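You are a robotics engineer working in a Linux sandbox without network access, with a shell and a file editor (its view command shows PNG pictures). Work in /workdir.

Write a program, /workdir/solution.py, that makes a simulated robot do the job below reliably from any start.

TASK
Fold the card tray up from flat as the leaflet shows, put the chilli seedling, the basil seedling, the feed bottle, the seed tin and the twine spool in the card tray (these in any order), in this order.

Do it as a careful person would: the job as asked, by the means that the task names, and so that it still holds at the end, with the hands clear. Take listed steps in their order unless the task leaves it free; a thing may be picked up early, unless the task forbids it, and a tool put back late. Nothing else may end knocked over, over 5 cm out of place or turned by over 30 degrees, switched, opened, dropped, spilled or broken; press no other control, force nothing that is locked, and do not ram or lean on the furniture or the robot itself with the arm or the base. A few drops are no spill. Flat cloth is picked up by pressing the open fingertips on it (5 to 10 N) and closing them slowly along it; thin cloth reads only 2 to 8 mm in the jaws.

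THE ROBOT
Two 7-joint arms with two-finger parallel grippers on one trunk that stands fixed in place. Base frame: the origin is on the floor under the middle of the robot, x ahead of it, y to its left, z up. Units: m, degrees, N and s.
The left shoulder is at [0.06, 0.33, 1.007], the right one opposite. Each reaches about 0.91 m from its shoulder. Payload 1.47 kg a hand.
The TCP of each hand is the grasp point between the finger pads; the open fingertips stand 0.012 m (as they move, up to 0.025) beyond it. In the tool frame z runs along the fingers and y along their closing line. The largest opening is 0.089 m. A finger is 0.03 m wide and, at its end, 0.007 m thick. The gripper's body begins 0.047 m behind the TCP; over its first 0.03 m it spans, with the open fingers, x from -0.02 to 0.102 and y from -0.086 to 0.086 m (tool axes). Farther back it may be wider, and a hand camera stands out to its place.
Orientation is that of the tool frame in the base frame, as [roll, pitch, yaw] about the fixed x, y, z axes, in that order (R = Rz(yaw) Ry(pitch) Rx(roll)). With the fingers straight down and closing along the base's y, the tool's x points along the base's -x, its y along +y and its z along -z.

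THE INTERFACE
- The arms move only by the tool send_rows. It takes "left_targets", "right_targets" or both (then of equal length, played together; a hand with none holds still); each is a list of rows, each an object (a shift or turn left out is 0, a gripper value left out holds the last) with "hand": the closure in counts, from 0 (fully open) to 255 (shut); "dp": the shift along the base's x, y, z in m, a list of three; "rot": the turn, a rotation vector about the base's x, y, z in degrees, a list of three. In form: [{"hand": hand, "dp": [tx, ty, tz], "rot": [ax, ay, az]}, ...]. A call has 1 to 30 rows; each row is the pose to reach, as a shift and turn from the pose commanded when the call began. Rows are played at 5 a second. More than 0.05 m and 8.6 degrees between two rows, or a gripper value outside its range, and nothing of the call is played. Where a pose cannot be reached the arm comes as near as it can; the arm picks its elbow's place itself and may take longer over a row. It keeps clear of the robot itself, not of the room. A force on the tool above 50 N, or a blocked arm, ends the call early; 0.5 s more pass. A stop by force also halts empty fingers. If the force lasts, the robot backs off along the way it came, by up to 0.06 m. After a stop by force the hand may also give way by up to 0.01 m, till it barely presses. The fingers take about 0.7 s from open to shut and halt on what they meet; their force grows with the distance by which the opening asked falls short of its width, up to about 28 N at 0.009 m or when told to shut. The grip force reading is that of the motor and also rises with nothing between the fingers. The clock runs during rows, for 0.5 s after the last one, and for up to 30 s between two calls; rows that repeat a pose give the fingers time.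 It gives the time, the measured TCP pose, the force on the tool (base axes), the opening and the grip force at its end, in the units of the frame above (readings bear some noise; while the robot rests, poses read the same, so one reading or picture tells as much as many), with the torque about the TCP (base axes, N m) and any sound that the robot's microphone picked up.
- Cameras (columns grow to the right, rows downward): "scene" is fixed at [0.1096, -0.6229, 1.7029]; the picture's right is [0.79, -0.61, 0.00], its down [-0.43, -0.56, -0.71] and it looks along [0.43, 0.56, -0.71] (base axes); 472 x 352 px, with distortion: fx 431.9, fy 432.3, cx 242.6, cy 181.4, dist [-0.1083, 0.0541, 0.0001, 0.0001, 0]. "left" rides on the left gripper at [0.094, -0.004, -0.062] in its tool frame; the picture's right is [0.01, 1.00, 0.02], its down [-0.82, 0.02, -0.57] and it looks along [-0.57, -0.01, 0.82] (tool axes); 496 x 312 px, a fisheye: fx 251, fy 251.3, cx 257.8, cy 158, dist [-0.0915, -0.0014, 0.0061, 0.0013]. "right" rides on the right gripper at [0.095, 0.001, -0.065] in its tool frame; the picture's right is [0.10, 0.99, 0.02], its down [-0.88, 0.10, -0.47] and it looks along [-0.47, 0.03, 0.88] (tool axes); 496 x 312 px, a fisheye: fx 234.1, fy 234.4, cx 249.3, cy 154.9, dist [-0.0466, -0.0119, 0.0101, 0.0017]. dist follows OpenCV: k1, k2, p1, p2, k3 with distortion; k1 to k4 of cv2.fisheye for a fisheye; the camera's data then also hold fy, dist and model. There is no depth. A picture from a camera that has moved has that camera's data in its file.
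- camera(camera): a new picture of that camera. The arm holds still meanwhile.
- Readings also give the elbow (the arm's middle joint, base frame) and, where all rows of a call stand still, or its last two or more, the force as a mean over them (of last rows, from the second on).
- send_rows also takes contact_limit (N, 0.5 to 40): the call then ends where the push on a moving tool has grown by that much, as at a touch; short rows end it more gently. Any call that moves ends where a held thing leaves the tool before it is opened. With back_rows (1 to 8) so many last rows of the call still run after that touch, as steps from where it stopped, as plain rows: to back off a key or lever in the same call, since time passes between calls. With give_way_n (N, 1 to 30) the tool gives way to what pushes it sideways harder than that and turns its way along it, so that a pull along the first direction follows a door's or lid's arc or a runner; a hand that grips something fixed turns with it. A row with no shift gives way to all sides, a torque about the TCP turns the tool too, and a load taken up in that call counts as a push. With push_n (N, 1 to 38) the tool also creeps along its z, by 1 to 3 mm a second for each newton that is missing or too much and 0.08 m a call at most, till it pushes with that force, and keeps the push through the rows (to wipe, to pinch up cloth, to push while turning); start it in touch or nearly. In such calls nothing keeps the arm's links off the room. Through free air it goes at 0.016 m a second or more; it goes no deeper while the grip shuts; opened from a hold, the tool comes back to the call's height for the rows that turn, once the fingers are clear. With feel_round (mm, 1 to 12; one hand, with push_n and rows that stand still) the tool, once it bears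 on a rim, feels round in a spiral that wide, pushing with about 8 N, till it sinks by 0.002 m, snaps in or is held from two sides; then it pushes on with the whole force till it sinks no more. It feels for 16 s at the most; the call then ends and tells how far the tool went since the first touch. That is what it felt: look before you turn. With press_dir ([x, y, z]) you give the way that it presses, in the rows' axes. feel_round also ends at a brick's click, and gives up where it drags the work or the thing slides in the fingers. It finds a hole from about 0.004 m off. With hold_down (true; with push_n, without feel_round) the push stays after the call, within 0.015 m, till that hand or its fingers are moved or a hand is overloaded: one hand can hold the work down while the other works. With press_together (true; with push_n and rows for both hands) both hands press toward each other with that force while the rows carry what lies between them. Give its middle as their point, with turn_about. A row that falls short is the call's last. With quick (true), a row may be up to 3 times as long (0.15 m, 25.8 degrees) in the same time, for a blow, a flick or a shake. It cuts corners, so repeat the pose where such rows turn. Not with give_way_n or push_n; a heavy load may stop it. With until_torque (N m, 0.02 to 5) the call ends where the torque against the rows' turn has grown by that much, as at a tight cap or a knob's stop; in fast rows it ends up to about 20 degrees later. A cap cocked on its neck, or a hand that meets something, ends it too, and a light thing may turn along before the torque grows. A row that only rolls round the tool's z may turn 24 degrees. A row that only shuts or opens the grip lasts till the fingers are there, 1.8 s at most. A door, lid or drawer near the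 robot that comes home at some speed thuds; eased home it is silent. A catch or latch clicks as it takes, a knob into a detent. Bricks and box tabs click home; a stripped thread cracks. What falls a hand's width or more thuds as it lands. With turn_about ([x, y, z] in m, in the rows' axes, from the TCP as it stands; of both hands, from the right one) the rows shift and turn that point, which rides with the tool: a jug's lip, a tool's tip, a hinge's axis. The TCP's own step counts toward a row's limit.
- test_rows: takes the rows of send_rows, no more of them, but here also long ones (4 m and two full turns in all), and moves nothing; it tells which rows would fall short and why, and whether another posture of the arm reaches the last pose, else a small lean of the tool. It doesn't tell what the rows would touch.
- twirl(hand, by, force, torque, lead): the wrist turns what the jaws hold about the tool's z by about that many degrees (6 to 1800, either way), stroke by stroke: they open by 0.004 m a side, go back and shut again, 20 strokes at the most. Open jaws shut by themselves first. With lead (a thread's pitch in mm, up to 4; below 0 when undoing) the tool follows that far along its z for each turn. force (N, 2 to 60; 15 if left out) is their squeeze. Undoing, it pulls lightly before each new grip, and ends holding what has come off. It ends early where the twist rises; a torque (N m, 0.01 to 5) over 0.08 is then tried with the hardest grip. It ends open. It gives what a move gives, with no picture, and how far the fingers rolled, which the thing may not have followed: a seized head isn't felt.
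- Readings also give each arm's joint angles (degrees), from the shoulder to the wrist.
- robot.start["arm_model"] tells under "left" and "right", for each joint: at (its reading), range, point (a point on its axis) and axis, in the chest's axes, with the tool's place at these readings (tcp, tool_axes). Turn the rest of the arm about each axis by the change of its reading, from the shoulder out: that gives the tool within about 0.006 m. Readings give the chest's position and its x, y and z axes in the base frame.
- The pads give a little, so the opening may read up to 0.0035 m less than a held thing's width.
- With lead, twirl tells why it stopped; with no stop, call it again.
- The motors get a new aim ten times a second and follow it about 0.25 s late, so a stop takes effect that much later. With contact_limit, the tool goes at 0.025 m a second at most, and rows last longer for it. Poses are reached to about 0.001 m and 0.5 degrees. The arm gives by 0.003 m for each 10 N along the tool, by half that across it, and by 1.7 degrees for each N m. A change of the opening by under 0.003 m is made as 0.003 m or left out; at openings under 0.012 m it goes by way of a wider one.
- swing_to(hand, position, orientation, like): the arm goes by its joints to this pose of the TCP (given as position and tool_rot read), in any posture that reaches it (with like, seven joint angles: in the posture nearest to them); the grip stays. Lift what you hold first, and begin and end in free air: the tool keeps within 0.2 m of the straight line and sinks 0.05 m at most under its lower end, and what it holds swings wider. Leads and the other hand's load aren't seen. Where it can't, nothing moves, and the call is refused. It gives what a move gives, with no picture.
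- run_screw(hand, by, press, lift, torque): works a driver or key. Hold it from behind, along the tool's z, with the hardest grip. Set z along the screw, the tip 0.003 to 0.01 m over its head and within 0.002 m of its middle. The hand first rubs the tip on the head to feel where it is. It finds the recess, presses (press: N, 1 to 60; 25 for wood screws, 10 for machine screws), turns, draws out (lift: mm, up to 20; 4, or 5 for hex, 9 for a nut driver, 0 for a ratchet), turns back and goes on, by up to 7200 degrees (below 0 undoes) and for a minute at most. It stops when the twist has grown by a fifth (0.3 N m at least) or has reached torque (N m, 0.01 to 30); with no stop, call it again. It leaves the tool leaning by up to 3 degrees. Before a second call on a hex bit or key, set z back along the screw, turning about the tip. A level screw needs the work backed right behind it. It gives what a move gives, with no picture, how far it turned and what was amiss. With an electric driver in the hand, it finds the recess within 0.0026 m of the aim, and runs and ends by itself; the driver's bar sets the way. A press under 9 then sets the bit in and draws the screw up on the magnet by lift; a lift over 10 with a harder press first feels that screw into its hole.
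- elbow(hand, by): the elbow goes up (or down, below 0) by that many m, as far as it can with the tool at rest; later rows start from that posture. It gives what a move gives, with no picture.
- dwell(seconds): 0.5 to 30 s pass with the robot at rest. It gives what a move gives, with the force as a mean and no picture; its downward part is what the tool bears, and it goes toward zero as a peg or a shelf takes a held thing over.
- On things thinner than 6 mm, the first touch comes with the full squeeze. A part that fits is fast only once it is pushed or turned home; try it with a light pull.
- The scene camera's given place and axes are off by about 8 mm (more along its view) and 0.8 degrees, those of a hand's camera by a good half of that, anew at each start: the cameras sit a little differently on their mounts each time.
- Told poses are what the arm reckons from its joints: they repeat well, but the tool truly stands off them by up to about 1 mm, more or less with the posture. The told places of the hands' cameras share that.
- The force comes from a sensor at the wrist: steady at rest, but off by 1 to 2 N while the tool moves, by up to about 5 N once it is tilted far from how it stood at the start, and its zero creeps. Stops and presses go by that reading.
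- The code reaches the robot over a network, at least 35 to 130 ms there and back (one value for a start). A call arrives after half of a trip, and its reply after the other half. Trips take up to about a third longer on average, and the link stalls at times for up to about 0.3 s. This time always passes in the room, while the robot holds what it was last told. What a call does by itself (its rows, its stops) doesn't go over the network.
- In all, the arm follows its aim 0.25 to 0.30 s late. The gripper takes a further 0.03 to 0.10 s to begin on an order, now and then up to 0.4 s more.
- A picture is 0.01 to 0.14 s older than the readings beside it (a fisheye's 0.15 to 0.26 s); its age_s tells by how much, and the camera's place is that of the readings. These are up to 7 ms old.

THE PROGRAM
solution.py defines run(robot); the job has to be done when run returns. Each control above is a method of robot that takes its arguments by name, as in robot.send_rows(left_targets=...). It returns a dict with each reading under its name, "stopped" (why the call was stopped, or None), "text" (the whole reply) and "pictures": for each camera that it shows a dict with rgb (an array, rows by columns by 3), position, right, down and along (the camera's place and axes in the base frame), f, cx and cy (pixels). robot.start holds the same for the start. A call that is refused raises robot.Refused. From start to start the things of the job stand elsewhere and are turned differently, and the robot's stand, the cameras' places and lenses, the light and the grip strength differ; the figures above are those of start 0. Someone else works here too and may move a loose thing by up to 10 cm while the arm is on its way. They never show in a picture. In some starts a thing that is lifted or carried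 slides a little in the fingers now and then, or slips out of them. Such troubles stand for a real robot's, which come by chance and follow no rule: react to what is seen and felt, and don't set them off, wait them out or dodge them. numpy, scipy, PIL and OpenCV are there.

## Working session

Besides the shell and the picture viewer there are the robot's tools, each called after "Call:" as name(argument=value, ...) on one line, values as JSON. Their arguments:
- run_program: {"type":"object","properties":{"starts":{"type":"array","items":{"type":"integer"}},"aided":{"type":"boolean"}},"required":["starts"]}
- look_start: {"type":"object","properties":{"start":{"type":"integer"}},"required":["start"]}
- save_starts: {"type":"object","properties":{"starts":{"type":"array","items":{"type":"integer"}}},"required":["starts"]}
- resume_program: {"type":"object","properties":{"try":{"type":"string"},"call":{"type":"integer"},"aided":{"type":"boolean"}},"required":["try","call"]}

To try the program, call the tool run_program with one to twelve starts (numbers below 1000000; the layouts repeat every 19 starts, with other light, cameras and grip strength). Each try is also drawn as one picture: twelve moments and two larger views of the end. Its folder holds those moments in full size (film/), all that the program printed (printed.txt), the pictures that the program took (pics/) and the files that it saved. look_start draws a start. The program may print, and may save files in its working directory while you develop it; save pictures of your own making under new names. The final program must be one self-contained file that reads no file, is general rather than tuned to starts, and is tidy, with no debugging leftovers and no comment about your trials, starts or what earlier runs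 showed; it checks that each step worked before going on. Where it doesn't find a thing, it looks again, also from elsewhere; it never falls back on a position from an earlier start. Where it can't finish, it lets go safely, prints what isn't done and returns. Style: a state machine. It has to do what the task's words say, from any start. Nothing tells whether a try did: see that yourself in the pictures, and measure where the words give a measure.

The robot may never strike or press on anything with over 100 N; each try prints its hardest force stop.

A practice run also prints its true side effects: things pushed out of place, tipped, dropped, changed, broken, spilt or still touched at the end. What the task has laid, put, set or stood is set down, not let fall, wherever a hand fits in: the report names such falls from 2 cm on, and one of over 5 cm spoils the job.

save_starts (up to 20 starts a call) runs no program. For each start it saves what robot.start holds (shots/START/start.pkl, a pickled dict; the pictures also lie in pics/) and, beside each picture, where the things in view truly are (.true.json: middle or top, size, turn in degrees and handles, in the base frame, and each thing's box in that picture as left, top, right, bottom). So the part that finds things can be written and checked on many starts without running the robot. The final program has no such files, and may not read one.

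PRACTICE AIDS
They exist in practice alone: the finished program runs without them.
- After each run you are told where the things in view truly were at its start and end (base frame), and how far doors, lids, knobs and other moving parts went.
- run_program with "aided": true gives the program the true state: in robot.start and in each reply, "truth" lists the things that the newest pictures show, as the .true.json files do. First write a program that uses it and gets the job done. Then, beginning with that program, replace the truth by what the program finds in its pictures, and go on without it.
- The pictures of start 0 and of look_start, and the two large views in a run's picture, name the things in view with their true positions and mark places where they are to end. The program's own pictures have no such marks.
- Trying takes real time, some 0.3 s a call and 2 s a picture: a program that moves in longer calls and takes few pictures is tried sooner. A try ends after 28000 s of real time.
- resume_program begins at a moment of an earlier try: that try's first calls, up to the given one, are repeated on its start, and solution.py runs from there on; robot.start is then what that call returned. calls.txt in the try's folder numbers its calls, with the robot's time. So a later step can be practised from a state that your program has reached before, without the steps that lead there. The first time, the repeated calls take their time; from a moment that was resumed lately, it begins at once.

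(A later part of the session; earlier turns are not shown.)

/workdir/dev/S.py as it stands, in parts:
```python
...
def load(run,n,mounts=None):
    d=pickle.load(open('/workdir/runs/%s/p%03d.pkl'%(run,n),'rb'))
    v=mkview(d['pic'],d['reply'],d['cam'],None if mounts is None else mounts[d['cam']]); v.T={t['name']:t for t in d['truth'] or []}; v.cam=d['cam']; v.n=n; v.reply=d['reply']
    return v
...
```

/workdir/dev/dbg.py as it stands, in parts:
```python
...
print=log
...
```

```bash
cd /workdir && ls runs/057* | head -30; cat dev/j.py; cat dev/fl; cat dev/rl; cat dev/odd; cat dev/sv; cat dev/lg
```

```text
runs/057_start114007:
calls.txt
film
film.png
full.txt
j000.pkl
j005.pkl
j033.pkl
j042.pkl
j051.pkl
j061.pkl
j079.pkl
j087.pkl
j098.pkl
j116.pkl
j124.pkl
j132.pkl
j139.pkl
j146.pkl
j156.pkl
j163.pkl
j170.pkl
j176.pkl
j182.pkl
j194.pkl
j202.pkl
j220.pkl
j227.pkl
j236.pkl
j244.pkl
ITEMS=('chilli seedling','basil seedling','feed bottle','seed tin','twine spool')
def truekey(k):
    S={-1:'front',1:'back'}; E={-1:'right',1:'left'}
    if k[0]=='wall': return 'card tray %s wall'%S[k[1]]
    if k[0]=='ear': return 'card tray %s %s ear'%(E[k[2]],S[k[1]])
    return 'card tray %s %s'%(E[k[1]],{'outer':'outer wall','top':'wall top','inner':'inner wall'}[k[0]])
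_last={}
def summary(j,name):
    t=j.tray; T=TR.get('card tray'); out=[]
    if name in('find_things','pick','put'):
        if name=='find_things':
            for th in j.things:
                e=min([apart(th.top,TR[n]['centre']) for n in ITEMS if n in TR and th.kind.name in n],default=0)
                out.append('%s%.2f%s'%(th.kind.name[-3:],th.match,'/e%.0f'%(e*1e3) if e>0.0025 else ''))
        if name=='pick' and j.in_hand: out.append('%s w%.4f %.1fN'%(j.in_hand[0].name,j.rig.right.read('width'),j.rig.right.read('finger_force')))
        return ' '.join(out)
    if T: out.append('e%.1f,%.1f,%.1f'%(*((t.at()[:2]-T['centre'][:2])*1e3),t['yaw']-T['yaw']-90))
    if name=='measure': out.append('LWh %s %s mat %s %.0f'%(np.array([t[k] for k in SIZE]),T and T['size'][:2],j.mat_edge,j.mat_yaw))
    if name in('slide','swivel'): out.append('at %s %.0f'%(t.at()[:2],t['yaw']))
    for k,a in t.values.items():
        if isinstance(k,tuple):
            tv=TR.get(truekey(k),{}).get('now'); p=_last.get(k,(0,0))
            if abs(a-p[0])>4 or (tv is not None and abs(tv-(p[1] or 0))>6):
                out.append('%s=%.0f%s'%(''.join(w[0] for w in truekey(k).split()[2:]),a,'' if tv is None or abs(tv-a)<5 else '(%.0f)'%tv)); _last[k]=(a,tv)
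    return ' '.join(out)+' s%.2f'%_share[0]
_share=[0]; _fit=fit_tray
def fit_tray(*a,**k):
    _share[0]=_fit(*a,**k); return _share[0]
def _wrap(name):
    f=getattr(Job,name)
    def g(self,*a):
        n0=NC[0]
        pickle.dump(dict(step=(name,a),tray={k:float(v) for k,v in self.tray.values.items()},mounts={k:v.tolist() for k,v in self.eyes.mounts.items()},
            mat=(None if self.mat_edge is None else self.mat_edge.tolist(),float(self.mat_yaw),float(self.nearest_thing)),locked=self.locked,place=self.place,
            visits={(k[0].name,)+k[1:]:v for k,v in self.visits.items() if k[0] is not State.FIND_TRAY},placed=[(KINDS.index(t.kind),t.top.tolist(),float(t.radius)) for t in self.placed]),open('j%03d.pkl'%n0,'wb'))
        try: return f(self,*a)
        finally: log('[%d] %.0fs %s%s %s'%(n0,self.rig.reply['clock'],name,re.sub(r'<State.(\w+):.*>|[ ]',r'\1',str(a)),summary(self,name)))
    setattr(Job,name,g)
for _s in State:
    if _s is not State.DONE: _wrap(_s.name.lower())
def run(robot):
    try:
        if 'SAVED' not in globals():
            _note(robot.start); return Job(robot).run()
        n,S=SAVED; g=devrig(robot,n); j=Job(robot)
        for a,b in((j.rig.left,g.left),(j.rig.right,g.right)): a.aim,a.crept=b.aim,b.crept
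        j.tray.values.update(S['tray']); j.locked=S['locked']; j.mat_edge,j.mat_yaw,j.nearest_thing=np.array(S['mat'][0]),*S['mat'][1:]
        for h in HANDS: j.eyes.mounts[h][:]=S['mounts'][h]
        j.place=S.get('place'); j.visits.update({(State[k[0]],)+k[1:]:v for k,v in S.get('visits',{}).items()}); j.placed=[Thing(KINDS[k],np.array(p),r,1) for k,p,r in S.get('placed',[])]
        step=(State[S['step'][0].upper()],*S['step'][1]); j.visits[step]=max(0,j.visits[step]-1)
        if 'trial' in globals(): return trial(j)
        j.run((State[S['step'][0].upper()],*S['step'][1]))
    except Exception: log(traceback.format_exc())
#!/bin/bash
# fl run from to : compact full log
awk -v a=$2 -v b=$3 '$1+0>=a && $1+0<=b && $2!="camera" && $2!="dwellx"' /workdir/runs/$1/full.txt | sed -E "s/send_rows //; s/'stops so far: [0-9]+',? ?//; s/; the commanded.*//; s/\[\]//; s/the force on the tool changed by as much as was asked/touch/; ${4:-s/q\[[^]]*\] //}" | cut -c1-200
#!/bin/bash
/workdir/dev/fl $1 $2 $3 's/q\[[^]]*\] //; s/[lr][bf]e=[-0-9]* //g; s/ \[0\.[0-9]*, 0\.[0-9]*, 0\.7[0-9]*\].* t0//; s/p\[[-0-9. ]* (0\.[78][0-9]*) *\]/z\1/'
#!/bin/bash
# odd PREFIX : what was unusual in each run
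for r in /workdir/runs/$1*; do echo "== $(basename $r) $(grep -E '^\[' $r/log.txt | sed -E 's/^[^ ]* [^ ]* ([a-z_]*\([^ ]*\)).*/\1/' | grep -vE '^(hold|slide)' | sort | uniq -c | awk '$1>1{printf "%s x%d ",$2,$1}')"; grep -vE "^\[|heard: click|left the tool|^The tray is folded" $r/log.txt | cut -c1-150 | uniq -c | head -${2:-6}; done
#!/usr/bin/env python3
import sys,pickle
S=pickle.load(open('/workdir/runs/%s/j%03d.pkl'%(sys.argv[1],int(sys.argv[2])),'rb'))
open('/workdir/dev/saved.py','w').write('SAVED=%r\n'%((int(sys.argv[2]),S),)); print(S['step'])
#!/bin/bash
grep -v "stops so far: [0-9]*'\]" /workdir/runs/$1/log.txt | sed -E "s/; the commanded.*//; s/ z -?[0-9.]+ yaw/ yaw/; s/, 0\.7[0-9]*\] /] /" | cut -c1-${2:-190}
```

```bash
cd /workdir && cat src/35_things.py src/40_eyes.py
```

```text
# ---------------------------------------------------------------- the things

BOARD = 0.008
FINE_STEP = 0.00125
TINTS = np.float32([[1 / 3, 1, -0.5], [1 / 3, 0, 1], [1 / 3, -1, -0.5]])
# Each kind's round top (height, radius, radius of a hole, colour as brightness, warmth and greenness), how many
# there are, their whole height and width, the squeeze that they need and the fingertips' height over their foot.
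Kind = collections.namedtuple("Kind", "name top radius hole colour count height width grip grip_height")
TIN = Kind("seed tin", 0.041, 0.0195, 0, (0.57, 0.0, 0.0), 1, 0.044, 0.040, 8.0, 0.021)
BOTTLE = Kind("feed bottle", 0.077, 0.0103, 0, (0.1, -0.12, 0.42), 1, 0.08, 0.035, 8.0, 0.026)
SEEDLING = Kind("seedling", 0.035, 0.018, 0, (-0.55, 0.35, 0.1), 2, 0.08, 0.038, 1.5, 0.018)
SPOOL = Kind("twine spool", 0.049, 0.0175, 0.0053, (0.0, 0.34, 0.0), 1, 0.052, 0.038, 8.0, 0.02)
KINDS = (TIN, BOTTLE, SEEDLING, SPOOL)
Thing = collections.namedtuple("Thing", "kind top radius match")


def top_matches(views, kind, grid, radii):
    """For each radius, how well each point of a level grid suits the middle of a thing's top."""
    edges, coloured = 0, 0
    for view in views:
        pixels = view.project(grid)
        logs, share = sample(view.logs, pixels), (sample(view.clear, pixels) > 0.99) / len(views)
        slope = (cv2.Sobel(logs, cv2.CV_32F, 0, 1) + 1j * cv2.Sobel(logs, cv2.CV_32F, 1, 0)) / 8
        edge = (slope ** 2).sum(2) / ((np.abs(slope) ** 2).sum(2) + 0.03 ** 2)
        edges = edges + share * np.array([edge, edge ** 2 / (np.abs(edge) + 1e-6)])
        unlike = ((logs - view.exposure) @ TINTS - kind.colour) / [0.35, 0.22, 0.2]
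        coloured = coloured + share * np.exp(-0.5 * (unlike ** 2).sum(2))
    offsets = level_grid(np.zeros(3), 0.025, FINE_STEP) @ [1, 1j, 0]

    def roundness(radius):
        ring = np.maximum(0, 1 - np.abs(np.abs(offsets) - radius) / FINE_STEP)
        kernels = [ring / ring.sum() * np.exp(order * 1j * np.angle(offsets)) for order in (2, 4)]
        return sum(cv2.filter2D(part(edge), -1, part(kernel))
                   for edge, kernel in zip(edges, kernels) for part in (np.real, np.imag)) / 2

    disc = np.abs(offsets) < 0.8 * kind.radius
    likeness = np.minimum(1, 2.5 * cv2.filter2D(coloured, -1, disc / disc.sum()))
    rims = np.array([roundness(radius) for radius in radii])
    return likeness * ((rims + roundness(kind.hole)) / 2 if kind.hole else rims)


def find_things(views, centre, reach):
    """The things that stand upright within reach of a place on the table."""
    grid, peaks = level_grid(centre, reach, FINE_STEP), []
    for kind in KINDS:
        heights, radii = np.arange(0.88 * kind.top, 1.1 * kind.top + BOARD, 0.003), kind.radius * np.linspace(0.87, 1.13, 6)
        matches = np.array([top_matches(views, kind, grid + z * Z, radii) for z in heights])
        best = matches.max((0, 1))
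        for row, column in np.argwhere((best == ndimage.maximum_filter(best, 21)) & (best > 0.25)):
            z, r = np.unravel_index(matches[..., row, column].argmax(), matches.shape[:2])
            peaks.append(Thing(kind, grid[row, column] + heights[z] * Z, radii[r], best[row, column]))
    return distinct(peaks)


def distinct(candidates):
    """The best matches: no two at one place, and no more of a kind than there are."""
    things = []
    for candidate in sorted(candidates, key=lambda thing: -thing.match):
        if (sum(thing.kind is candidate.kind for thing in things) < candidate.kind.count
                and all(apart(thing.top, candidate.top) > 0.028 for thing in things)):
            things.append(candidate)
    return things


def stands_in_tray(views, tray, thing):
    """Whether a thing stands upright where it was set. A pot is as brown as the card, so a seedling is told by its leaves."""
    if thing.kind is not SEEDLING:
        grids = [level_grid(thing.top + dz * Z, 0.04, FINE_STEP) for dz in (-0.003, 0, 0.003)]
        return max(top_matches(views, thing.kind, grid, [thing.radius])[0, 24:-24, 24:-24].max() for grid in grids) > 0.25
    crown, unlike = level_grid(thing.top + 0.028 * Z, 0.011, FINE_STEP), []
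    for view in views:
        greenness = view.logs @ TINTS[:, 2]
        unlike.append(np.abs(sample(greenness, view.project(crown)) - np.median(greenness[view.card(tray)])))
    return (np.median(unlike, axis=0) > 0.07).mean() > 0.45


def find_again(view, thing):
    """The thing as a close view shows it, or None where it no longer stands at its place."""
    grid = level_grid(thing.top, 0.06, FINE_STEP)
    matches = top_matches([view], thing.kind, grid, thing.radius * np.linspace(0.94, 1.06, 5)).max(0)
    matches[np.linalg.norm(grid - thing.top, axis=2) > 0.032] = 0
    best = np.unravel_index(matches.argmax(), matches.shape)
    if matches[best] > max(0.33, 0.6 * thing.match) and apart(grid[best], thing.top) < 0.008:
        return thing._replace(top=grid[best])
    return None


class Eyes:
    """Takes pictures with the hands' cameras."""

    def __init__(self, rig):
        self.rig = rig
        self.mounts = {hand: np.zeros(6) for hand in HANDS}

    def snap(self, arm):
        self.rig.call("dwell", seconds=0.5)
        view = View(self.rig.call("camera", camera=arm.hand)["pictures"][arm.hand], self.mounts[arm.hand])
        for each in (self.rig.left, self.rig.right):
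            pos, rot = each.tcp()
            for corners in hand_boxes(each.read("width"))[:4 if each is arm else None]:
                view.hide(pos + corners @ rot.T)
        return view

    def look(self, arm, target, azimuth, height):
        """A picture of a place, with the open fingers some height above it and clear of the line of sight."""
        rot = upright(azimuth)
        tip = target + height * Z + (0.4 * height - 0.06) * rot[:, 0]
        for _ in range(12):
            if arm.model.reaches(tip, rot):
                break
            tip = tip + 0.02 * unit((arm.model.shoulder - tip) * [1, 1, 0])
        arm.travel(tip, rot, OPEN, over=target[2] + 0.14)
        return self.snap(arm)
```

```bash
cd /workdir && dev/lg 057_start19000 150 | tail -42; grep -n "^\[" runs/057_start19000/log.txt | tail -1; head -3 runs/057_start19000/full.txt
```

```text
  [275] right ['heard: click, click', "stopped in row 8 (right hand): the force on the tool changed by as much as was asked
[273] 593s lock_end(-1,) e-0.0,0.1,0.3 rwt=88 riw=92 s0.89
[281] 619s hold(-1,0) e-0.1,2.1,0.1 lfe=100(94) s0.99
[292] 653s lift_flap(1,) e-0.0,0.7,-0.3 lwt=16 lfe=95 s0.96
[310] 667s raise_end(1,) e0.3,0.7,-0.4 low=40(16) s0.94
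  [322] left ['stopped in row 9 (right hand): the force on the tool passed its limit at 50 N (the readings are from after the stop)
[317] 686s roll_end(1,) e-0.7,-0.3,0.6 low=40(90) lwt=18(73) liw=4(108) s0.94
While rolling an inner wall in: the left arm's move was stopped by a hard push
  [323] left ['stopped in row 7 (left hand): the held thing left the tool
[325] 710s find_tray() e-0.3,0.8,0.3 low=90 lwt=88(78) liw=92(101) s0.99
[332] 730s slide((0.14,0.28),) e-0.0,0.3,0.2 at [0.616  0.1943] -17 s0.92
[342] 756s hold(-1,0) e-0.6,1.6,-0.1 liw=72(99) s0.85
  [354] left ['heard: click, click', "stopped in row 9 (left hand): the force on the tool changed by as much as was asked
[352] 770s lock_end(1,) e0.3,0.6,0.1 lwt=88 liw=92 s0.96
[360] 798s slide((0.1,0.195),) e0.5,0.4,0.4 at [0.5585 0.1194] -17 s0.95
[372] 815s find_things(0,) tin0.87 tle0.73 ool0.57 ing0.44 ing0.42
  [404] right ['stopped in row 5 (right hand): the held thing left the tool
[382] 867s pick(0,) 
While picking a thing up: the twine spool is not in the jaws
[422] 904s find_things(0,) tin0.87 tle0.74 ool0.57 ing0.43 ing0.41
[440] 941s pick(0,) twine spool w0.0380 16.6N
[465] 960s put(0,) 
[475] 993s find_things(1,) ool1.00 tin0.87 tle0.74 ing0.42 ing0.42
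  [507] right ['stopped in row 1 (right hand): the held thing left the tool
  [511] right ['stopped in row 1 (right hand): the held thing left the tool
[493] 1038s pick(1,) seedling w0.0309 3.0N
[522] 1059s put(1,) 
[532] 1093s find_things(2,) ool1.00 ing1.00 tin0.86 tle0.74 ing0.46
[550] 1131s pick(2,) seed tin w0.0376 21.6N
  [576] right ['heard: thud', 'stopped in row 11 (right hand): the held thing left the tool
[575] 1157s put(2,) 
While putting a thing in the tray: the seed tin is not in the jaws
[598] 1169s find_tray() e0.1,0.4,0.3 s0.97
[602] 1201s find_things(2,) ool1.00 ing1.00 tin0.94 tle0.72 ing0.49
  [634] right ['stopped in row 1 (right hand): the held thing left the tool
[620] 1239s pick(2,) seedling w0.0340 1.8N
[645] 1258s put(2,) 
[655] 1290s find_things(3,) ool1.00 ing1.00 ing1.00 tin0.94 tle0.73
[673] 1331s pick(3,) feed bottle w0.0323 14.2N
[702] 1350s put(3,) 
[712] 1365s find_things(4,) ool1.00 ing1.00 ing1.00 tle1.00 tin0.94
The tray is folded and all five things stand in it.
67:[712] 1365s find_things(4,) ool1.00 ing1.00 ing1.00 tle1.00 tin0.94
1 swing_to left t=5.6 p[0.45   0.28   1.0399] F[0.0, 0.0, 0.3] w0.0888 g0.0 q[  7 -17   0 120   0  76  97] |  [0.674, 0.213, 0.742] -115.0 t0 []
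2 swing_to right t=7.9 p[ 0.4204 -0.251   1.0002] F[0.0, 0.0, -0.1] w0.0888 g0.1 q[ 13 -21   0 130   0  71 102] |  [0.674, 0.213, 0.742] -115.0 t0 []
3 send_rows left t=8.9 p[0.4503 0.2798 1.0398] F[-0.3, 0.2, -0.1] w0.0888 g0.0 q[  7 -16   0 120   0  77  97] |  [0.674, 0.213, 0.742] -115.0 t0 []
```

```bash
cd /workdir && dev/lg 057_start114007 150 | sed -n 18,50p
```

```text
[176] 381s square_wall(1,-1) e0.3,-0.8,0.0 bw=87 s0.99
[182] 408s slide((0.11,0.355),) e0.5,-0.2,0.3 at [0.4315 0.2558] 1 s0.97
[194] 427s hold(1,0) e-0.4,-0.7,0.2 s0.97
[202] 460s lift_flap(-1,) e-0.1,-1.2,0.1 rwt=16 s0.98
[220] 475s raise_end(-1,) e0.2,-1.2,0.1 row=41(86) s0.95
  [232] right ['stopped in row 9 (left hand): the force on the tool passed its limit at 50 N (the readings are from after the stop)
[227] 493s roll_end(-1,) e0.2,-1.2,0.1 rwt=18(70) riw=3(108) s0.95
While rolling an inner wall in: the right arm's move was stopped by a hard push
[236] 521s find_tray() e0.9,-0.9,0.1 row=90 rwt=88(70) riw=92(107) s0.99
[244] 542s hold(1,0) e0.3,-1.3,-0.1 riw=72(107) s0.77
[254] 555s lock_end(-1,) e0.3,-0.0,-0.3 riw=92(107) s0.81
[263] 568s lock_end(-1,) e0.6,-0.1,-0.2 s0.93
[272] 580s lock_end(-1,) e0.7,-1.0,-0.2 s0.96
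[281] 605s slide((0.14,0.28),) e-0.0,-0.6,0.1 at [0.431  0.1814] 1 s1.00
[292] 628s hold(-1,0) e-0.2,1.9,-0.2 s0.97
[301] 662s lift_flap(1,) e0.7,1.4,0.4 lwt=6(12) s0.99
[319] 681s lift_flap(1,) e0.9,1.1,0.4 lwt=11(19) s0.86
[330] 696s raise_end(1,) e1.2,1.1,0.3 low=41(85) rwt=88(58) lwt=19 riw=92(78) s0.86
  [342] left ['stopped in row 9 (left hand): the held thing left the tool
  [343] left ['heard: click, click']
[337] 723s roll_end(1,) e0.2,1.2,0.8 low=90 lwt=88(81) liw=92(98) s0.84
[348] 735s lock_end(1,) e0.3,1.3,0.8 lwt=88 liw=92 s0.86
[357] 763s slide((0.1,0.195),) e-0.1,1.0,0.6 at [0.4289 0.091 ] 2 riw=92(63) s0.75
[369] 778s find_things(0,) tin0.94 tle0.74 ool0.66 ing0.51 ing0.43
[379] 816s pick(0,) seed tin w0.0400 16.8N
[404] 823s put(0,) 
While putting a thing in the tray: the tray is no longer where it was
[411] 835s find_tray() e-0.1,-0.1,0.4 row=90(40) s0.73
[415] 855s put(0,) 
[425] 888s find_things(1,) tin1.00 tle0.74 ool0.65 ing0.53 ing0.47
[443] 923s pick(1,) twine spool w0.0400 17.4N
[464] 942s put(1,) 
[474] 975s find_things(2,) tin1.00 ool1.00 tle0.73 ing0.49 ing0.42
```

```bash
cd /workdir && dev/fl 057_start19000 394 406 | cut -c1-170; echo; dev/fl 057_start19000 503 522 | cut -c1-150; echo; dev/fl 057_start19000 560 580 | cut -c1-170; echo;  dev/fl 057_start19000 630 645 | cut -c1-150
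```

```text
394 dwell right t=837.4 p[ 0.6204 -0.2007  0.7686] F[0.6, 1.1, -0.1] w0.0384 g1.6 | bw=89 fw=89 lbe=90 lfe=90 liw=90 low=90 lwt=89 rbe=90 rfe=90 riw=92 row=90 rwt=87 [0.5
395 dwell right t=838.5 p[ 0.6204 -0.2007  0.7686] F[0.6, 1.0, 0.0] w0.0384 g1.8 | bw=89 fw=89 lbe=90 lfe=90 liw=90 low=90 lwt=89 rbe=90 rfe=90 riw=92 row=90 rwt=87 [0.55
396 right t=839.5 p[ 0.6204 -0.2007  0.7687] F[0.6, 1.0, 0.1] w0.0384 g16.2 | bw=89 fw=89 lbe=90 lfe=90 liw=90 low=90 lwt=89 rbe=90 rfe=90 riw=92 row=90 rwt=87 [0.558, 0.
397 dwell right t=840.5 p[ 0.6204 -0.2007  0.7687] F[0.5, 1.0, 0.1] w0.0384 g16.6 | bw=89 fw=89 lbe=90 lfe=90 liw=90 low=90 lwt=89 rbe=90 rfe=90 riw=92 row=90 rwt=87 [0.5
398 dwell right t=841.5 p[ 0.6204 -0.2007  0.7687] F[0.6, 1.0, 0.0] w0.0384 g16.9 | bw=89 fw=89 lbe=90 lfe=90 liw=90 low=90 lwt=89 rbe=90 rfe=90 riw=92 row=90 rwt=87 [0.5
399 dwell right t=842.6 p[ 0.6204 -0.2007  0.7687] F[0.6, 0.9, 0.1] w0.0384 g16.5 | bw=89 fw=89 lbe=90 lfe=90 liw=90 low=90 lwt=89 rbe=90 rfe=90 riw=92 row=90 rwt=87 [0.5
400 right t=844.2 p[ 0.6197 -0.2013  0.789 ] F[0.6, 0.9, -0.6] w0.0384 g17.2 | bw=89 fw=89 lbe=90 lfe=90 liw=90 low=90 lwt=89 rbe=90 rfe=90 riw=92 row=90 rwt=87 [0.558, 0
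401 dwell right t=845.2 p[ 0.6198 -0.2012  0.789 ] F[0.5, 0.9, -0.7] w0.0384 g16.7 | bw=89 fw=89 lbe=90 lfe=90 liw=90 low=90 lwt=89 rbe=90 rfe=90 riw=92 row=90 rwt=87 [0.
402 dwell right t=846.3 p[ 0.6198 -0.2012  0.789 ] F[0.6, 0.9, -0.7] w0.0384 g16.9 | bw=89 fw=89 lbe=90 lfe=90 liw=90 low=90 lwt=89 rbe=90 rfe=90 riw=92 row=90 rwt=87 [0.
403 dwell right t=847.3 p[ 0.6198 -0.2012  0.789 ] F[0.7, 1.0, -0.7] w0.0384 g16.7 | bw=89 fw=89 lbe=90 lfe=90 liw=90 low=90 lwt=89 rbe=90 rfe=90 riw=92 row=90 rwt=87 [0.
404 right t=848.8 p[ 0.6205 -0.2004  0.8507] F[0.6, 0.8, -0.4] w0.0336 g0.1 | bw=89 fw=89 lbe=90 lfe=90 liw=90 low=90 lwt=89 rbe=90 rfe=90 riw=92 row=90 rwt=87 [0.558, 0.
405 dwell right t=849.8 p[ 0.6208 -0.2006  0.8508] F[0.5, 1.1, -0.3] w0.0336 g0.0 | bw=89 fw=89 lbe=90 lfe=90 liw=90 low=90 lwt=89 rbe=90 rfe=90 riw=92 row=90 rwt=87 [0.5
406 dwell right t=850.8 p[ 0.6208 -0.2007  0.8508] F[0.5, 1.1, -0.4] w0.0336 g0.0 | bw=89 fw=89 lbe=90 lfe=90 liw=90 low=90 lwt=89 rbe=90 rfe=90 riw=92 row=90 rwt=87 [0.5

503 right t=1015.8 p[ 0.5466 -0.1952  0.7657] F[0.4, 1.0, -0.3] w0.0376 g0.1 | bw=89 fw=89 lbe=90 lfe=90 liw=90 low=90 lwt=89 rbe=90 rfe=90 riw=92 row
504 dwell right t=1016.8 p[ 0.5466 -0.1952  0.7657] F[0.5, 1.0, -0.3] w0.0376 g0.1 | bw=89 fw=89 lbe=90 lfe=90 liw=90 low=90 lwt=89 rbe=90 rfe=90 riw=
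505 dwell right t=1017.9 p[ 0.5466 -0.1952  0.7657] F[0.4, 1.0, -0.4] w0.0376 g0.1 | bw=89 fw=89 lbe=90 lfe=90 liw=90 low=90 lwt=89 rbe=90 rfe=90 riw=
506 dwell right t=1018.9 p[ 0.5466 -0.1952  0.7657] F[0.4, 0.9, -0.4] w0.0376 g0.0 | bw=89 fw=89 lbe=90 lfe=90 liw=90 low=90 lwt=89 rbe=90 rfe=90 riw=
507 right t=1020.4 p[ 0.5463 -0.195   0.766 ] F[0.4, 0.9, -0.5] w0.0353 g2.5 | bw=89 fw=89 lbe=90 lfe=90 liw=90 low=90 lwt=89 rbe=90 rfe=90 riw=92 row
508 dwell right t=1021.4 p[ 0.5463 -0.195   0.7661] F[0.3, 0.9, -0.6] w0.0344 g1.6 | bw=89 fw=89 lbe=90 lfe=90 liw=90 low=90 lwt=89 rbe=90 rfe=90 riw=
509 dwell right t=1022.5 p[ 0.5463 -0.195   0.7661] F[0.2, 0.9, -0.6] w0.0344 g1.1 | bw=89 fw=89 lbe=90 lfe=90 liw=90 low=90 lwt=89 rbe=90 rfe=90 riw=
510 dwell right t=1023.5 p[ 0.5463 -0.195   0.7661] F[0.3, 1.0, -0.6] w0.0344 g1.3 | bw=89 fw=89 lbe=90 lfe=90 liw=90 low=90 lwt=89 rbe=90 rfe=90 riw=
511 right t=1025.3 p[ 0.5463 -0.1951  0.7662] F[0.4, 1.0, -0.4] w0.0323 g3.6 | bw=89 fw=89 lbe=90 lfe=90 liw=90 low=90 lwt=89 rbe=90 rfe=90 riw=92 row
512 dwell right t=1026.3 p[ 0.5463 -0.1951  0.7662] F[0.3, 0.9, -0.1] w0.0309 g2.4 | bw=89 fw=89 lbe=90 lfe=90 liw=90 low=90 lwt=89 rbe=90 rfe=90 riw=
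513 dwell right t=1027.4 p[ 0.5463 -0.1951  0.7662] F[0.3, 1.0, -0.2] w0.0309 g1.9 | bw=89 fw=89 lbe=90 lfe=90 liw=90 low=90 lwt=89 rbe=90 rfe=90 riw=
514 dwell right t=1028.4 p[ 0.5463 -0.1951  0.7662] F[0.3, 1.1, -0.2] w0.0309 g2.5 | bw=89 fw=89 lbe=90 lfe=90 liw=90 low=90 lwt=89 rbe=90 rfe=90 riw=
515 right t=1029.8 p[ 0.5459 -0.1951  0.7859] F[0.4, 1.2, -0.6] w0.0309 g2.6 | bw=89 fw=89 lbe=90 lfe=90 liw=90 low=90 lwt=89 rbe=90 rfe=90 riw=92 row
516 dwell right t=1030.9 p[ 0.5458 -0.195   0.7856] F[0.5, 1.2, -0.7] w0.0309 g2.9 | bw=89 fw=89 lbe=90 lfe=90 liw=90 low=90 lwt=89 rbe=90 rfe=90 riw=
517 dwell right t=1031.9 p[ 0.5458 -0.195   0.7857] F[0.5, 1.2, -0.7] w0.0309 g1.8 | bw=89 fw=89 lbe=90 lfe=90 liw=90 low=90 lwt=89 rbe=90 rfe=90 riw=
518 dwell right t=1033.0 p[ 0.5458 -0.195   0.7856] F[0.4, 1.1, -0.8] w0.0309 g2.2 | bw=89 fw=89 lbe=90 lfe=90 liw=90 low=90 lwt=89 rbe=90 rfe=90 riw=
519 right t=1034.8 p[ 0.546  -0.1948  0.8631] F[0.4, 1.0, -1.0] w0.0309 g2.8 | bw=89 fw=89 lbe=90 lfe=90 liw=90 low=90 lwt=89 rbe=90 rfe=90 riw=92 row
520 dwell right t=1035.8 p[ 0.5462 -0.1947  0.8629] F[0.3, 1.1, -1.0] w0.0309 g1.8 | bw=89 fw=89 lbe=90 lfe=90 liw=90 low=90 lwt=89 rbe=90 rfe=90 riw=
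521 dwell right t=1036.8 p[ 0.5462 -0.1947  0.8629] F[0.4, 1.1, -0.9] w0.0309 g1.8 | bw=89 fw=89 lbe=90 lfe=90 liw=90 low=90 lwt=89 rbe=90 rfe=90 riw=
522 dwell right t=1037.9 p[ 0.5462 -0.1947  0.8629] F[0.3, 1.2, -0.9] w0.0309 g3.0 | bw=89 fw=89 lbe=90 lfe=90 liw=90 low=90 lwt=89 rbe=90 rfe=90 riw=

560 right t=1113.5 p[ 0.5923 -0.1246  0.7649] F[0.2, 0.8, -0.5] w0.0393 g0.1 | bw=89 fw=89 lbe=90 lfe=90 liw=90 low=90 lwt=89 rbe=90 rfe=90 riw=92 row=90 rwt=87 [0.558, 0
561 dwell right t=1114.5 p[ 0.5923 -0.1246  0.7649] F[0.2, 0.8, -0.5] w0.0393 g0.1 | bw=89 fw=89 lbe=90 lfe=90 liw=90 low=90 lwt=89 rbe=90 rfe=90 riw=92 row=90 rwt=87 [0.
562 dwell right t=1115.6 p[ 0.5923 -0.1246  0.7649] F[0.3, 0.8, -0.4] w0.0393 g0.0 | bw=89 fw=89 lbe=90 lfe=90 liw=90 low=90 lwt=89 rbe=90 rfe=90 riw=92 row=90 rwt=87 [0.
563 dwell right t=1116.6 p[ 0.5923 -0.1246  0.7649] F[0.3, 0.7, -0.4] w0.0393 g0.0 | bw=89 fw=89 lbe=90 lfe=90 liw=90 low=90 lwt=89 rbe=90 rfe=90 riw=92 row=90 rwt=87 [0.
564 right t=1118.0 p[ 0.5923 -0.1247  0.7648] F[0.3, 0.9, -0.4] w0.0376 g22.5 | bw=89 fw=89 lbe=90 lfe=90 liw=90 low=90 lwt=89 rbe=90 rfe=90 riw=92 row=90 rwt=87 [0.558, 
565 dwell right t=1119.0 p[ 0.5923 -0.1247  0.7648] F[0.2, 0.7, -0.4] w0.0376 g21.4 | bw=89 fw=89 lbe=90 lfe=90 liw=90 low=90 lwt=89 rbe=90 rfe=90 riw=92 row=90 rwt=87 [0
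566 dwell right t=1120.1 p[ 0.5923 -0.1247  0.7648] F[0.3, 0.7, -0.4] w0.0376 g22.1 | bw=89 fw=89 lbe=90 lfe=90 liw=90 low=90 lwt=89 rbe=90 rfe=90 riw=92 row=90 rwt=87 [0
567 dwell right t=1121.1 p[ 0.5923 -0.1247  0.7648] F[0.3, 0.8, -0.4] w0.0376 g22.3 | bw=89 fw=89 lbe=90 lfe=90 liw=90 low=90 lwt=89 rbe=90 rfe=90 riw=92 row=90 rwt=87 [0
568 right t=1122.7 p[ 0.5926 -0.1249  0.7855] F[0.0, 1.4, -1.0] w0.0376 g21.5 | bw=89 fw=89 lbe=90 lfe=90 liw=90 low=90 lwt=89 rbe=90 rfe=90 riw=92 row=90 rwt=87 [0.558, 
569 dwell right t=1123.8 p[ 0.5924 -0.1248  0.7854] F[-0.1, 1.3, -0.9] w0.0376 g21.6 | bw=89 fw=89 lbe=90 lfe=90 liw=90 low=90 lwt=89 rbe=90 rfe=90 riw=92 row=90 rwt=87 [
570 dwell right t=1124.8 p[ 0.5925 -0.1248  0.7854] F[0.0, 1.4, -0.9] w0.0376 g22.2 | bw=89 fw=89 lbe=90 lfe=90 liw=90 low=90 lwt=89 rbe=90 rfe=90 riw=92 row=90 rwt=87 [0
571 dwell right t=1125.9 p[ 0.5925 -0.1248  0.7854] F[-0.1, 1.4, -0.9] w0.0376 g22.1 | bw=89 fw=89 lbe=90 lfe=90 liw=90 low=90 lwt=89 rbe=90 rfe=90 riw=92 row=90 rwt=87 [
572 right t=1127.7 p[ 0.5923 -0.1247  0.8668] F[0.1, 1.1, -0.8] w0.0376 g21.8 | bw=89 fw=89 lbe=90 lfe=90 liw=90 low=90 lwt=89 rbe=90 rfe=90 riw=92 row=90 rwt=87 [0.558, 
573 dwell right t=1128.7 p[ 0.5924 -0.1248  0.8665] F[0.1, 1.0, -0.7] w0.0376 g22.0 | bw=89 fw=89 lbe=90 lfe=90 liw=90 low=90 lwt=89 rbe=90 rfe=90 riw=92 row=90 rwt=87 [0
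574 dwell right t=1129.8 p[ 0.5925 -0.1248  0.8665] F[0.1, 1.0, -0.6] w0.0376 g22.1 | bw=89 fw=89 lbe=90 lfe=90 liw=90 low=90 lwt=89 rbe=90 rfe=90 riw=92 row=90 rwt=87 [0
575 dwell right t=1130.8 p[ 0.5925 -0.1248  0.8665] F[0.1, 1.0, -0.6] w0.0376 g21.6 | bw=89 fw=89 lbe=90 lfe=90 liw=90 low=90 lwt=89 rbe=90 rfe=90 riw=92 row=90 rwt=87 [0
576 right t=1133.8 p[0.5116 0.0752 0.8662] F[0.4, 1.3, -0.4] w0.0359 g0.0 | bw=89 fw=89 lbe=90 lfe=90 liw=90 low=90 lwt=89 rbe=90 rfe=90 riw=92 row=90 rwt=87 [0.558, 0.11
577 dwell right t=1134.8 p[0.5117 0.0753 0.8662] F[0.5, 1.4, -0.5] w0.0359 g0.1 | bw=89 fw=89 lbe=90 lfe=90 liw=90 low=90 lwt=89 rbe=90 rfe=90 riw=92 row=90 rwt=87 [0.558
578 dwell right t=1135.9 p[0.5117 0.0753 0.8662] F[0.4, 1.4, -0.4] w0.0359 g0.1 | bw=89 fw=89 lbe=90 lfe=90 liw=90 low=90 lwt=89 rbe=90 rfe=90 riw=92 row=90 rwt=87 [0.558
579 dwell right t=1136.9 p[0.5117 0.0753 0.8662] F[0.5, 1.3, -0.5] w0.0359 g0.0 | bw=89 fw=89 lbe=90 lfe=90 liw=90 low=90 lwt=89 rbe=90 rfe=90 riw=92 row=90 rwt=87 [0.558
580 right t=1138.3 p[0.5118 0.0753 0.8659] F[0.4, 1.4, -0.5] w0.0328 g0.0 | bw=89 fw=89 lbe=90 lfe=90 liw=90 low=90 lwt=89 rbe=90 rfe=90 riw=92 row=90 rwt=87 [0.558, 0.11

630 right t=1221.6 p[ 0.5351 -0.1048  0.766 ] F[-0.2, 1.4, -0.2] w0.0384 g0.3 | bw=89 fw=89 lbe=90 lfe=90 liw=90 low=90 lwt=89 rbe=90 rfe=90 riw=92 ro
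631 dwell right t=1222.6 p[ 0.5351 -0.1048  0.766 ] F[-0.3, 1.3, -0.2] w0.0384 g0.1 | bw=89 fw=89 lbe=90 lfe=90 liw=90 low=90 lwt=89 rbe=90 rfe=90 riw
632 dwell right t=1223.7 p[ 0.5351 -0.1048  0.766 ] F[-0.2, 1.3, -0.3] w0.0384 g0.0 | bw=89 fw=89 lbe=90 lfe=90 liw=90 low=90 lwt=89 rbe=90 rfe=90 riw
633 dwell right t=1224.7 p[ 0.5351 -0.1048  0.766 ] F[-0.2, 1.2, -0.2] w0.0384 g0.2 | bw=89 fw=89 lbe=90 lfe=90 liw=90 low=90 lwt=89 rbe=90 rfe=90 riw
634 right t=1226.2 p[ 0.5351 -0.1049  0.7662] F[-0.3, 1.0, 0.2] w0.0363 g4.7 | bw=89 fw=89 lbe=90 lfe=90 liw=90 low=90 lwt=89 rbe=90 rfe=90 riw=92 row
635 dwell right t=1227.2 p[ 0.5351 -0.1049  0.7661] F[-0.3, 1.0, 0.1] w0.034 g1.4 | bw=89 fw=89 lbe=90 lfe=90 liw=90 low=90 lwt=89 rbe=90 rfe=90 riw=9
636 dwell right t=1228.2 p[ 0.5351 -0.1048  0.7661] F[-0.2, 1.0, 0.1] w0.034 g1.9 | bw=89 fw=89 lbe=90 lfe=90 liw=90 low=90 lwt=89 rbe=90 rfe=90 riw=9
637 dwell right t=1229.4 p[ 0.5351 -0.1048  0.7661] F[-0.1, 1.2, 0.0] w0.034 g1.5 | bw=89 fw=89 lbe=90 lfe=90 liw=90 low=90 lwt=89 rbe=90 rfe=90 riw=9
638 right t=1230.8 p[ 0.5345 -0.1048  0.7853] F[0.2, 1.1, -1.1] w0.034 g1.5 | bw=89 fw=89 lbe=90 lfe=90 liw=90 low=90 lwt=89 rbe=90 rfe=90 riw=92 row=
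639 dwell right t=1231.8 p[ 0.5346 -0.1045  0.7853] F[0.2, 1.2, -1.1] w0.034 g1.6 | bw=89 fw=89 lbe=90 lfe=90 liw=90 low=90 lwt=89 rbe=90 rfe=90 riw=9
640 dwell right t=1232.9 p[ 0.5346 -0.1045  0.7853] F[0.2, 1.2, -1.1] w0.034 g2.2 | bw=89 fw=89 lbe=90 lfe=90 liw=90 low=90 lwt=89 rbe=90 rfe=90 riw=9
641 dwell right t=1233.9 p[ 0.5346 -0.1045  0.7853] F[0.3, 1.2, -1.2] w0.034 g2.4 | bw=89 fw=89 lbe=90 lfe=90 liw=90 low=90 lwt=89 rbe=90 rfe=90 riw=9
642 right t=1235.7 p[ 0.5347 -0.1042  0.8628] F[0.0, 1.2, -1.1] w0.034 g1.8 | bw=89 fw=89 lbe=90 lfe=90 liw=90 low=90 lwt=89 rbe=90 rfe=90 riw=92 row=
643 dwell right t=1236.8 p[ 0.5347 -0.1045  0.8624] F[0.0, 1.0, -1.2] w0.034 g2.0 | bw=89 fw=89 lbe=90 lfe=90 liw=90 low=90 lwt=89 rbe=90 rfe=90 riw=9
644 dwell right t=1237.8 p[ 0.5347 -0.1045  0.8624] F[0.0, 1.0, -1.1] w0.034 g1.6 | bw=89 fw=89 lbe=90 lfe=90 liw=90 low=90 lwt=89 rbe=90 rfe=90 riw=9
645 dwell right t=1238.8 p[ 0.5347 -0.1045  0.8624] F[0.0, 1.1, -1.1] w0.034 g1.8 | bw=89 fw=89 lbe=90 lfe=90 liw=90 low=90 lwt=89 rbe=90 rfe=90 riw=9
```

```bash
cd /workdir && dev/rl 057_start114007 227 262 | cut -c1-190
```

```text
228 right t=477.6 z0.7998 F[-0.1, 0.1, -0.5] w0.0 g22.5 | bw=87 fw=86 riw=4 row=40 rwt=16 
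229 right t=480.2 z0.8187 F[-0.3, -0.9, -0.1] w0.0 g21.7 | bw=87 fw=86 riw=4 row=72 rwt=18 
230 right t=485.8 z0.7755 F[0.5, 0.8, 3.3] w0.024 g0.8 | bw=87 fw=87 riw=52 row=90 rwt=98 
231 right t=490.6 z0.7563 F[0.1, 1.2, 0.3] w0.0416 g0.4 | bw=87 fw=87 riw=48 row=88 rwt=98 
232 right t=492.9 z0.7553 F[0.3, -0.8, 0.3] w0.0116 g4.5 | bw=87 fw=87 riw=108 row=90 rwt=70 ['stopped in row 9 (left hand): the force on the tool passed its limit at 50 N (the readings are 
233 right t=494.7 z0.7547 F[0.1, 0.0, -0.3] w0.0313 g0.0 | bw=87 fw=87 riw=108 row=90 rwt=70 
234 right t=498.9 p[ 0.4195 -0.2199  0.9451] F[0.1, 0.0, 0.5] w0.0313 g0.0 | bw=87 fw=87 riw=108 row=90 rwt=70 
235 left t=499.7 z0.7512 F[-1.0, 0.6, 1.7] w0.0 g22.6 | bw=87 fw=87 riw=108 row=90 rwt=70 
236 left t=503.3 p[0.42   0.4792 0.945 ] F[-0.4, -0.2, 0.0] w0.0 g19.9 | bw=87 fw=87 riw=108 row=90 rwt=70 
237 left t=507.5 p[0.4427 0.3164 0.9255] F[-0.4, 0.4, 0.0] w0.0883 g0.1 | bw=87 fw=87 riw=107 row=90 rwt=70 
238 dwell right t=508.6 p[ 0.4199 -0.2196  0.9451] F[0.1, 0.0, -0.1] w0.0313 g0.1 | bw=87 fw=87 riw=107 row=90 rwt=70 
240 left t=512.6 p[0.4197 0.4809 0.9452] F[-0.3, 0.2, -0.3] w0.0883 g0.0 | bw=87 fw=87 riw=107 row=90 rwt=70 
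241 right t=515.8 p[0.4471 0.1969 0.9267] F[0.6, 0.1, 0.1] w0.0888 g0.1 | bw=87 fw=87 riw=107 row=90 rwt=70 
242 dwell right t=516.9 p[0.4464 0.1974 0.9254] F[0.1, -0.2, -0.2] w0.0888 g0.1 | bw=87 fw=87 riw=107 row=90 rwt=70 
244 right t=521.0 p[ 0.4193 -0.2202  0.9452] F[-0.5, -0.2, 0.0] w0.0888 g0.0 | bw=87 fw=87 riw=107 row=90 rwt=70 
245 left t=523.5 z0.8154 F[-0.7, 0.6, -1.0] w0.0 g22.4 | bw=87 fw=87 riw=107 row=90 rwt=70 
246 left t=530.1 z0.7557 F[-0.2, 0.2, -1.0] w0.0 g22.4 | bw=87 fw=87 riw=107 row=90 rwt=70 
247 left t=531.5 z0.7515 F[0.0, 0.4, 0.0] w0.0 g21.6 | bw=87 fw=87 riw=107 row=90 rwt=70 ["stopped in row 4 (left hand): touch
248 left t=533.3 z0.7507 F[-0.6, 0.9, 21.8] w0.0 g22.0 | bw=87 fw=87 riw=107 row=90 rwt=70 
249 left t=534.7 z0.7506 F[-1.2, -0.1, 26.3] w0.0 g22.2 | bw=87 fw=87 riw=107 row=90 rwt=70 
250 left t=536.2 z0.7506 F[-1.2, 0.4, 30.0] w0.0 g21.7 | bw=87 fw=87 riw=107 row=90 rwt=70 
251 left t=537.6 z0.7506 F[-0.2, 0.8, 27.4] w0.0 g21.8 | bw=87 fw=87 riw=107 row=90 rwt=70 
252 right t=540.4 p[0.4344 0.1245 0.9249] F[0.2, 0.2, -0.4] w0.0888 g0.0 | bw=87 fw=87 riw=107 row=90 rwt=70 
253 dwell right t=541.5 p[0.4343 0.124  0.9253] F[0.3, -0.1, 0.1] w0.0888 g0.0 | bw=87 fw=87 riw=107 row=90 rwt=70 
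255 right t=545.8 z0.8149 F[0.2, -0.2, 0.1] w0.0 g22.7 | bw=87 fw=87 riw=107 row=90 rwt=70 
256 right t=547.9 z0.8062 F[0.1, 0.0, -0.1] w0.0 g22.3 | bw=87 fw=87 riw=107 row=90 rwt=70 ["stopped in row 7 (right hand): touch
257 right t=549.1 z0.8057 F[0.4, -0.8, 10.0] w0.0 g21.9 | bw=87 fw=87 riw=107 row=90 rwt=70 
258 right t=550.3 z0.8056 F[0.3, -2.1, 20.8] w0.0 g22.5 | bw=87 fw=87 riw=107 row=90 rwt=70 
259 right t=551.5 z0.806 F[-0.9, -2.6, 2.7] w0.0 g22.3 | bw=87 fw=87 riw=107 row=90 rwt=70 
260 right t=552.4 z0.8063 F[-0.1, -0.4, 0.4] w0.0 g23.1 | bw=87 fw=87 riw=107 row=90 rwt=70 
261 right t=554.2 p[0.446  0.116  0.9251] F[0.2, 0.5, 0.1] w0.0888 g0.0 | bw=87 fw=87 riw=107 row=90 rwt=70 
262 dwell right t=555.3 p[0.4461 0.1164 0.925 ] F[0.1, -0.1, -0.2] w0.0888 g0.1 | bw=87 fw=87 riw=107 row=90 rwt=70 
```

```bash
cd /workdir && ls runs/057_start19000 | grep -v pkl; tail -5 runs/057_start19000/printed.txt | cut -c1-300; python3 - <<'E'
import pickle,glob
fs=sorted(glob.glob('runs/057_start19000/p*.pkl'))
print([f[-7:-4] for f in fs][-40:])
for f in fs[-34:]:
    d=pickle.load(open(f,'rb'))
    if isinstance(d,dict): t=d.get('truth')
    else: t=d[1] if len(d)>1 else None
    if f==fs[-1]: print(type(d), list(d.keys()) if isinstance(d,dict) else len(d))
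E
```

```text
calls.txt
film
film.png
full.txt
log.txt
pics
printed.txt
solution.py
['434', '437', '440', '443', '471', '478', '481', '484', '487', '490', '493', '496', '528', '535', '538', '541', '544', '547', '550', '553', '601', '605', '608', '611', '614', '617', '620', '623', '651', '658', '661', '664', '667', '670', '673', '676', '708', '715', '718', '721']
<class 'dict'> ['pic', 'cam', 'truth', 'reply']
```

```bash
cd /workdir && cat dev/mk; ls dev; cat dev/head.py 2>/dev/null | head -70
```

```text
#!/bin/bash
cd /workdir; cat src/[0-8]*.py dev/dbg.py "$@" > solution.py; python3 -m py_compile solution.py
FL
L
LL
M.pkl
S.py
cam.py
dbg.py
e1.py
e10.py
e11.py
e12.py
e13.py
e2.py
e3.py
e4.py
e5.py
e6.py
e7.py
e8.py
e9.py
ed.py
f1.py
fl
g1.py
j.py
layouts.py
lg
lib0.py
mk
mont.py
o1.py
o2.py
o3.py
odd
rl
saved.py
sv
t1.py
t10.py
t11.py
t12.py
t13.py
t14.py
t15.py
t16.py
t17.py
t2.py
t3.py
t4.py
t5.py
t6.py
t7.py
t8.py
t9.py
x1.py
x2.py
```

```bash
cd /workdir && cat dev/dbg.py | head -70; python3 - <<'E'
import pickle,glob
for n in (478,496,535,553,601,605,623,658,721):
    d=pickle.load(open('runs/057_start19000/p%03d.pkl'%n,'rb'))
    t=d['truth']
    if isinstance(t,dict): t=[dict(v,name=k) for k,v in t.items()]
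    for x in t:
        if 'basil' in x['name'] or (n in(601,605) and 'tin' in x['name']) or (n==478 and 'chilli' in x['name']): print(n,{k:v for k,v in x.items() if k not in('box',)})
E
```

```text
ARM= {'arm_model': {'left': {'at': [50.56, -14.46, -23.06, 117.54, -5.78, 75.85, -150.41], 'range': [[-175.0, 175.0], [-116.0, 118.0], [-175.0, 175.0], [-3.0, 181.0], [-175.0, 175.0], [-95.0, 178.0], [-175.0, 175.0]], 'point': [[0.06, 0.33, 0.0], [0.06, 0.33, 0.0], [0.0135, 0.3865, 0.2837], [0.0591, 0.3635, 0.2958], [0.3682, 0.1971, 0.287], [0.3682, 0.1971, 0.287], [0.4344, 0.1595, 0.1901]], 'axis': [[0.0, 0.0, -1.0], [0.7723, 0.6353, 0.0], [0.1587, -0.1929, -0.9683], [0.4696, 0.8774, -0.0978], [-0.8435, 0.4786, 0.2439], [0.4935, 0.8698, -0.0002], [-0.0004, 0.0004, 1.0]], 'slides': [False, False, False, False, False, False, False], 'tcp': [0.4344, 0.1595, 0.0403], 'tool_axes': [[-1.0, -0.0003, -0.0004], [-0.0003, 1.0, -0.0004], [0.0004, -0.0004, -1.0]]}, 'right': {'at': [-30.99, 8.5, -9.66, 104.61, 1.54, 67.05, 138.81], 'range': [[-175.0, 175.0], [-116.0, 118.0], [-175.0, 175.0], [-3.0, 181.0], [-175.0, 175.0], [-95.0, 178.0], [-175.0, 175.0]], 'point': [[0.06, -0.33, 0.0], [0.06, -0.33, 0.0], [0.0971, -0.3523, 0.2898], [0.1365, -0.3862, 0.2821], [0.398, -0.612, 0.2197], [0.398, -0.612, 0.2197], [0.4552, -0.662, 0.1227]], 'axis': [[0.0, 0.0, 1.0], [0.5149, 0.8573, 0.0], [0.1267, -0.0761, 0.989], [0.6499, 0.7596, -0.0248], [0.6932, -0.6058, -0.3905], [0.658, 0.753, -0.0001], [-0.0005, 0.0003, -1.0]], 'slides': [False, False, False, False, False, False, False], 'tcp': [0.4551, -0.662, -0.0271], 'tool_axes': [[-1.0, -0.0008, 0.0005], [-0.0008, 1.0, 0.0003], [-0.0005, 0.0003, -1.0]]}}, 'chest position': [-0.0, -0.0002, 1.0071]}
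import pickle, traceback
np.set_printoptions(precision=4,suppress=True,linewidth=200)
_log=open('log.txt','w'); _full=open('full.txt','w'); TR={}; NC=[0]
def log(*a):
    s=' '.join(str(x) for x in a)+'\n'; _log.write(s); _log.flush(); _full.write('## '+s)
print=log
def _note(rep):
    for t in rep.get('truth') or []: TR[t['name']]=t
def angles():
    return ' '.join('%s=%.0f'%(''.join(w[0] for w in n.split()[2:]),t['now']) for n,t in sorted(TR.items()) if abs(t.get('now',0))>1.5)
def tinfo():
    t=TR.get('card tray',{}); return '%s %s %s t%s'%(angles(),t.get('centre'),t.get('yaw'),t.get('tilt'))
_call=Rig.call
def _dcall(self,control,**a):
    rep=_call(self,control,**a); _note(rep); NC[0]+=1
    extra=[l for l in rep['text'].split('\n') if not l.startswith(('left_','right_','left joints allow','right joints allow','chest','clock','stops so far'))]
    h='left' if 'left_targets' in a or a.get('hand')=='left' or a.get('camera')=='left' else 'right'
    r=self.reply
    _full.write('%d %s %s t=%s p%s F%s w%s g%s q%s | %s %s\n'%(NC[0],control,h,r['clock'],getattr(self,h).tip(),r[h+'_ft_force'],r[h+'_width'],r[h+'_finger_force'],np.round(r[h+'_joint angles']).astype(int),tinfo(),extra if control!='camera' else ''));_full.flush()
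    if control=='camera':
        pickle.dump({'pic':rep['pictures'][a['camera']],'cam':a['camera'],'truth':rep.get('truth'),'reply':{k:v for k,v in r.items() if k!='pictures'}},open('p%03d.pkl'%NC[0],'wb'))
    elif extra and 'as much as was asked' not in extra[0]: log('  [%d]'%NC[0],h,[e[:220] for e in extra])
    return rep
Rig.call=_dcall
def st(arm,tag=''):
    log('[%d]'%NC[0],tag,arm.hand[0],arm.tip(),'F',arm.force(),'w',arm.read('width'),'|',tinfo())
def devrig(robot,n0=0):
    NC[0]=n0
    if 'arm_model' not in robot.start: robot.start.update(ARM)
    if 'left_position' not in robot.start:
        robot.start.update(robot.dwell(seconds=0.5)); NC[0]+=1
    _note(robot.start); g=Rig(robot)
    for a in (g.left,g.right):
        if np.linalg.norm(a.force())>2: a.aim=(a.aim[0]-a.give(a.force()),a.aim[1]); a.crept=True
    return g
478 {'name': 'chilli seedling', 'centre': [0.533, -0.104, 0.788], 'size': [0.038, 0.039, 0.079], 'yaw': -71.0, 'tilt': 0, 'foot_top_z': [0.748, 0.827]}
478 {'name': 'basil seedling', 'centre': [0.546, -0.194, 0.788], 'size': [0.038, 0.039, 0.079], 'yaw': -173.0, 'tilt': 0, 'foot_top_z': [0.748, 0.827]}
496 {'name': 'basil seedling', 'centre': [0.546, -0.194, 0.788], 'size': [0.038, 0.039, 0.079], 'yaw': -173.0, 'tilt': 0, 'foot_top_z': [0.748, 0.827]}
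535 {'name': 'basil seedling', 'centre': [0.604, 0.163, 0.783], 'size': [0.038, 0.039, 0.079], 'yaw': -125.0, 'tilt': 0, 'foot_top_z': [0.744, 0.823]}
553 {'name': 'basil seedling', 'centre': [0.604, 0.163, 0.783], 'size': [0.038, 0.039, 0.079], 'yaw': -125.0, 'tilt': 0, 'foot_top_z': [0.744, 0.823]}
601 {'name': 'basil seedling', 'centre': [0.604, 0.163, 0.783], 'size': [0.038, 0.039, 0.079], 'yaw': -125.0, 'tilt': 0, 'foot_top_z': [0.743, 0.823]}
601 {'name': 'seed tin', 'centre': [0.528, 0.079, 0.764], 'size': [0.038, 0.038, 0.04], 'yaw': -30.0, 'tilt': 0, 'foot_top_z': [0.744, 0.784]}
605 {'name': 'basil seedling', 'centre': [0.604, 0.163, 0.783], 'size': [0.038, 0.039, 0.079], 'yaw': -125.0, 'tilt': 0, 'foot_top_z': [0.743, 0.823]}
605 {'name': 'seed tin', 'centre': [0.528, 0.079, 0.764], 'size': [0.038, 0.038, 0.04], 'yaw': -30.0, 'tilt': 0, 'foot_top_z': [0.744, 0.784]}
623 {'name': 'basil seedling', 'centre': [0.604, 0.163, 0.783], 'size': [0.038, 0.039, 0.079], 'yaw': -125.0, 'tilt': 0, 'foot_top_z': [0.743, 0.823]}
658 {'name': 'basil seedling', 'centre': [0.604, 0.163, 0.783], 'size': [0.038, 0.039, 0.079], 'yaw': -125.0, 'tilt': 0, 'foot_top_z': [0.743, 0.823]}
721 {'name': 'basil seedling', 'centre': [0.604, 0.163, 0.783], 'size': [0.038, 0.039, 0.079], 'yaw': -125.0, 'tilt': 0, 'foot_top_z': [0.743, 0.823]}
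```

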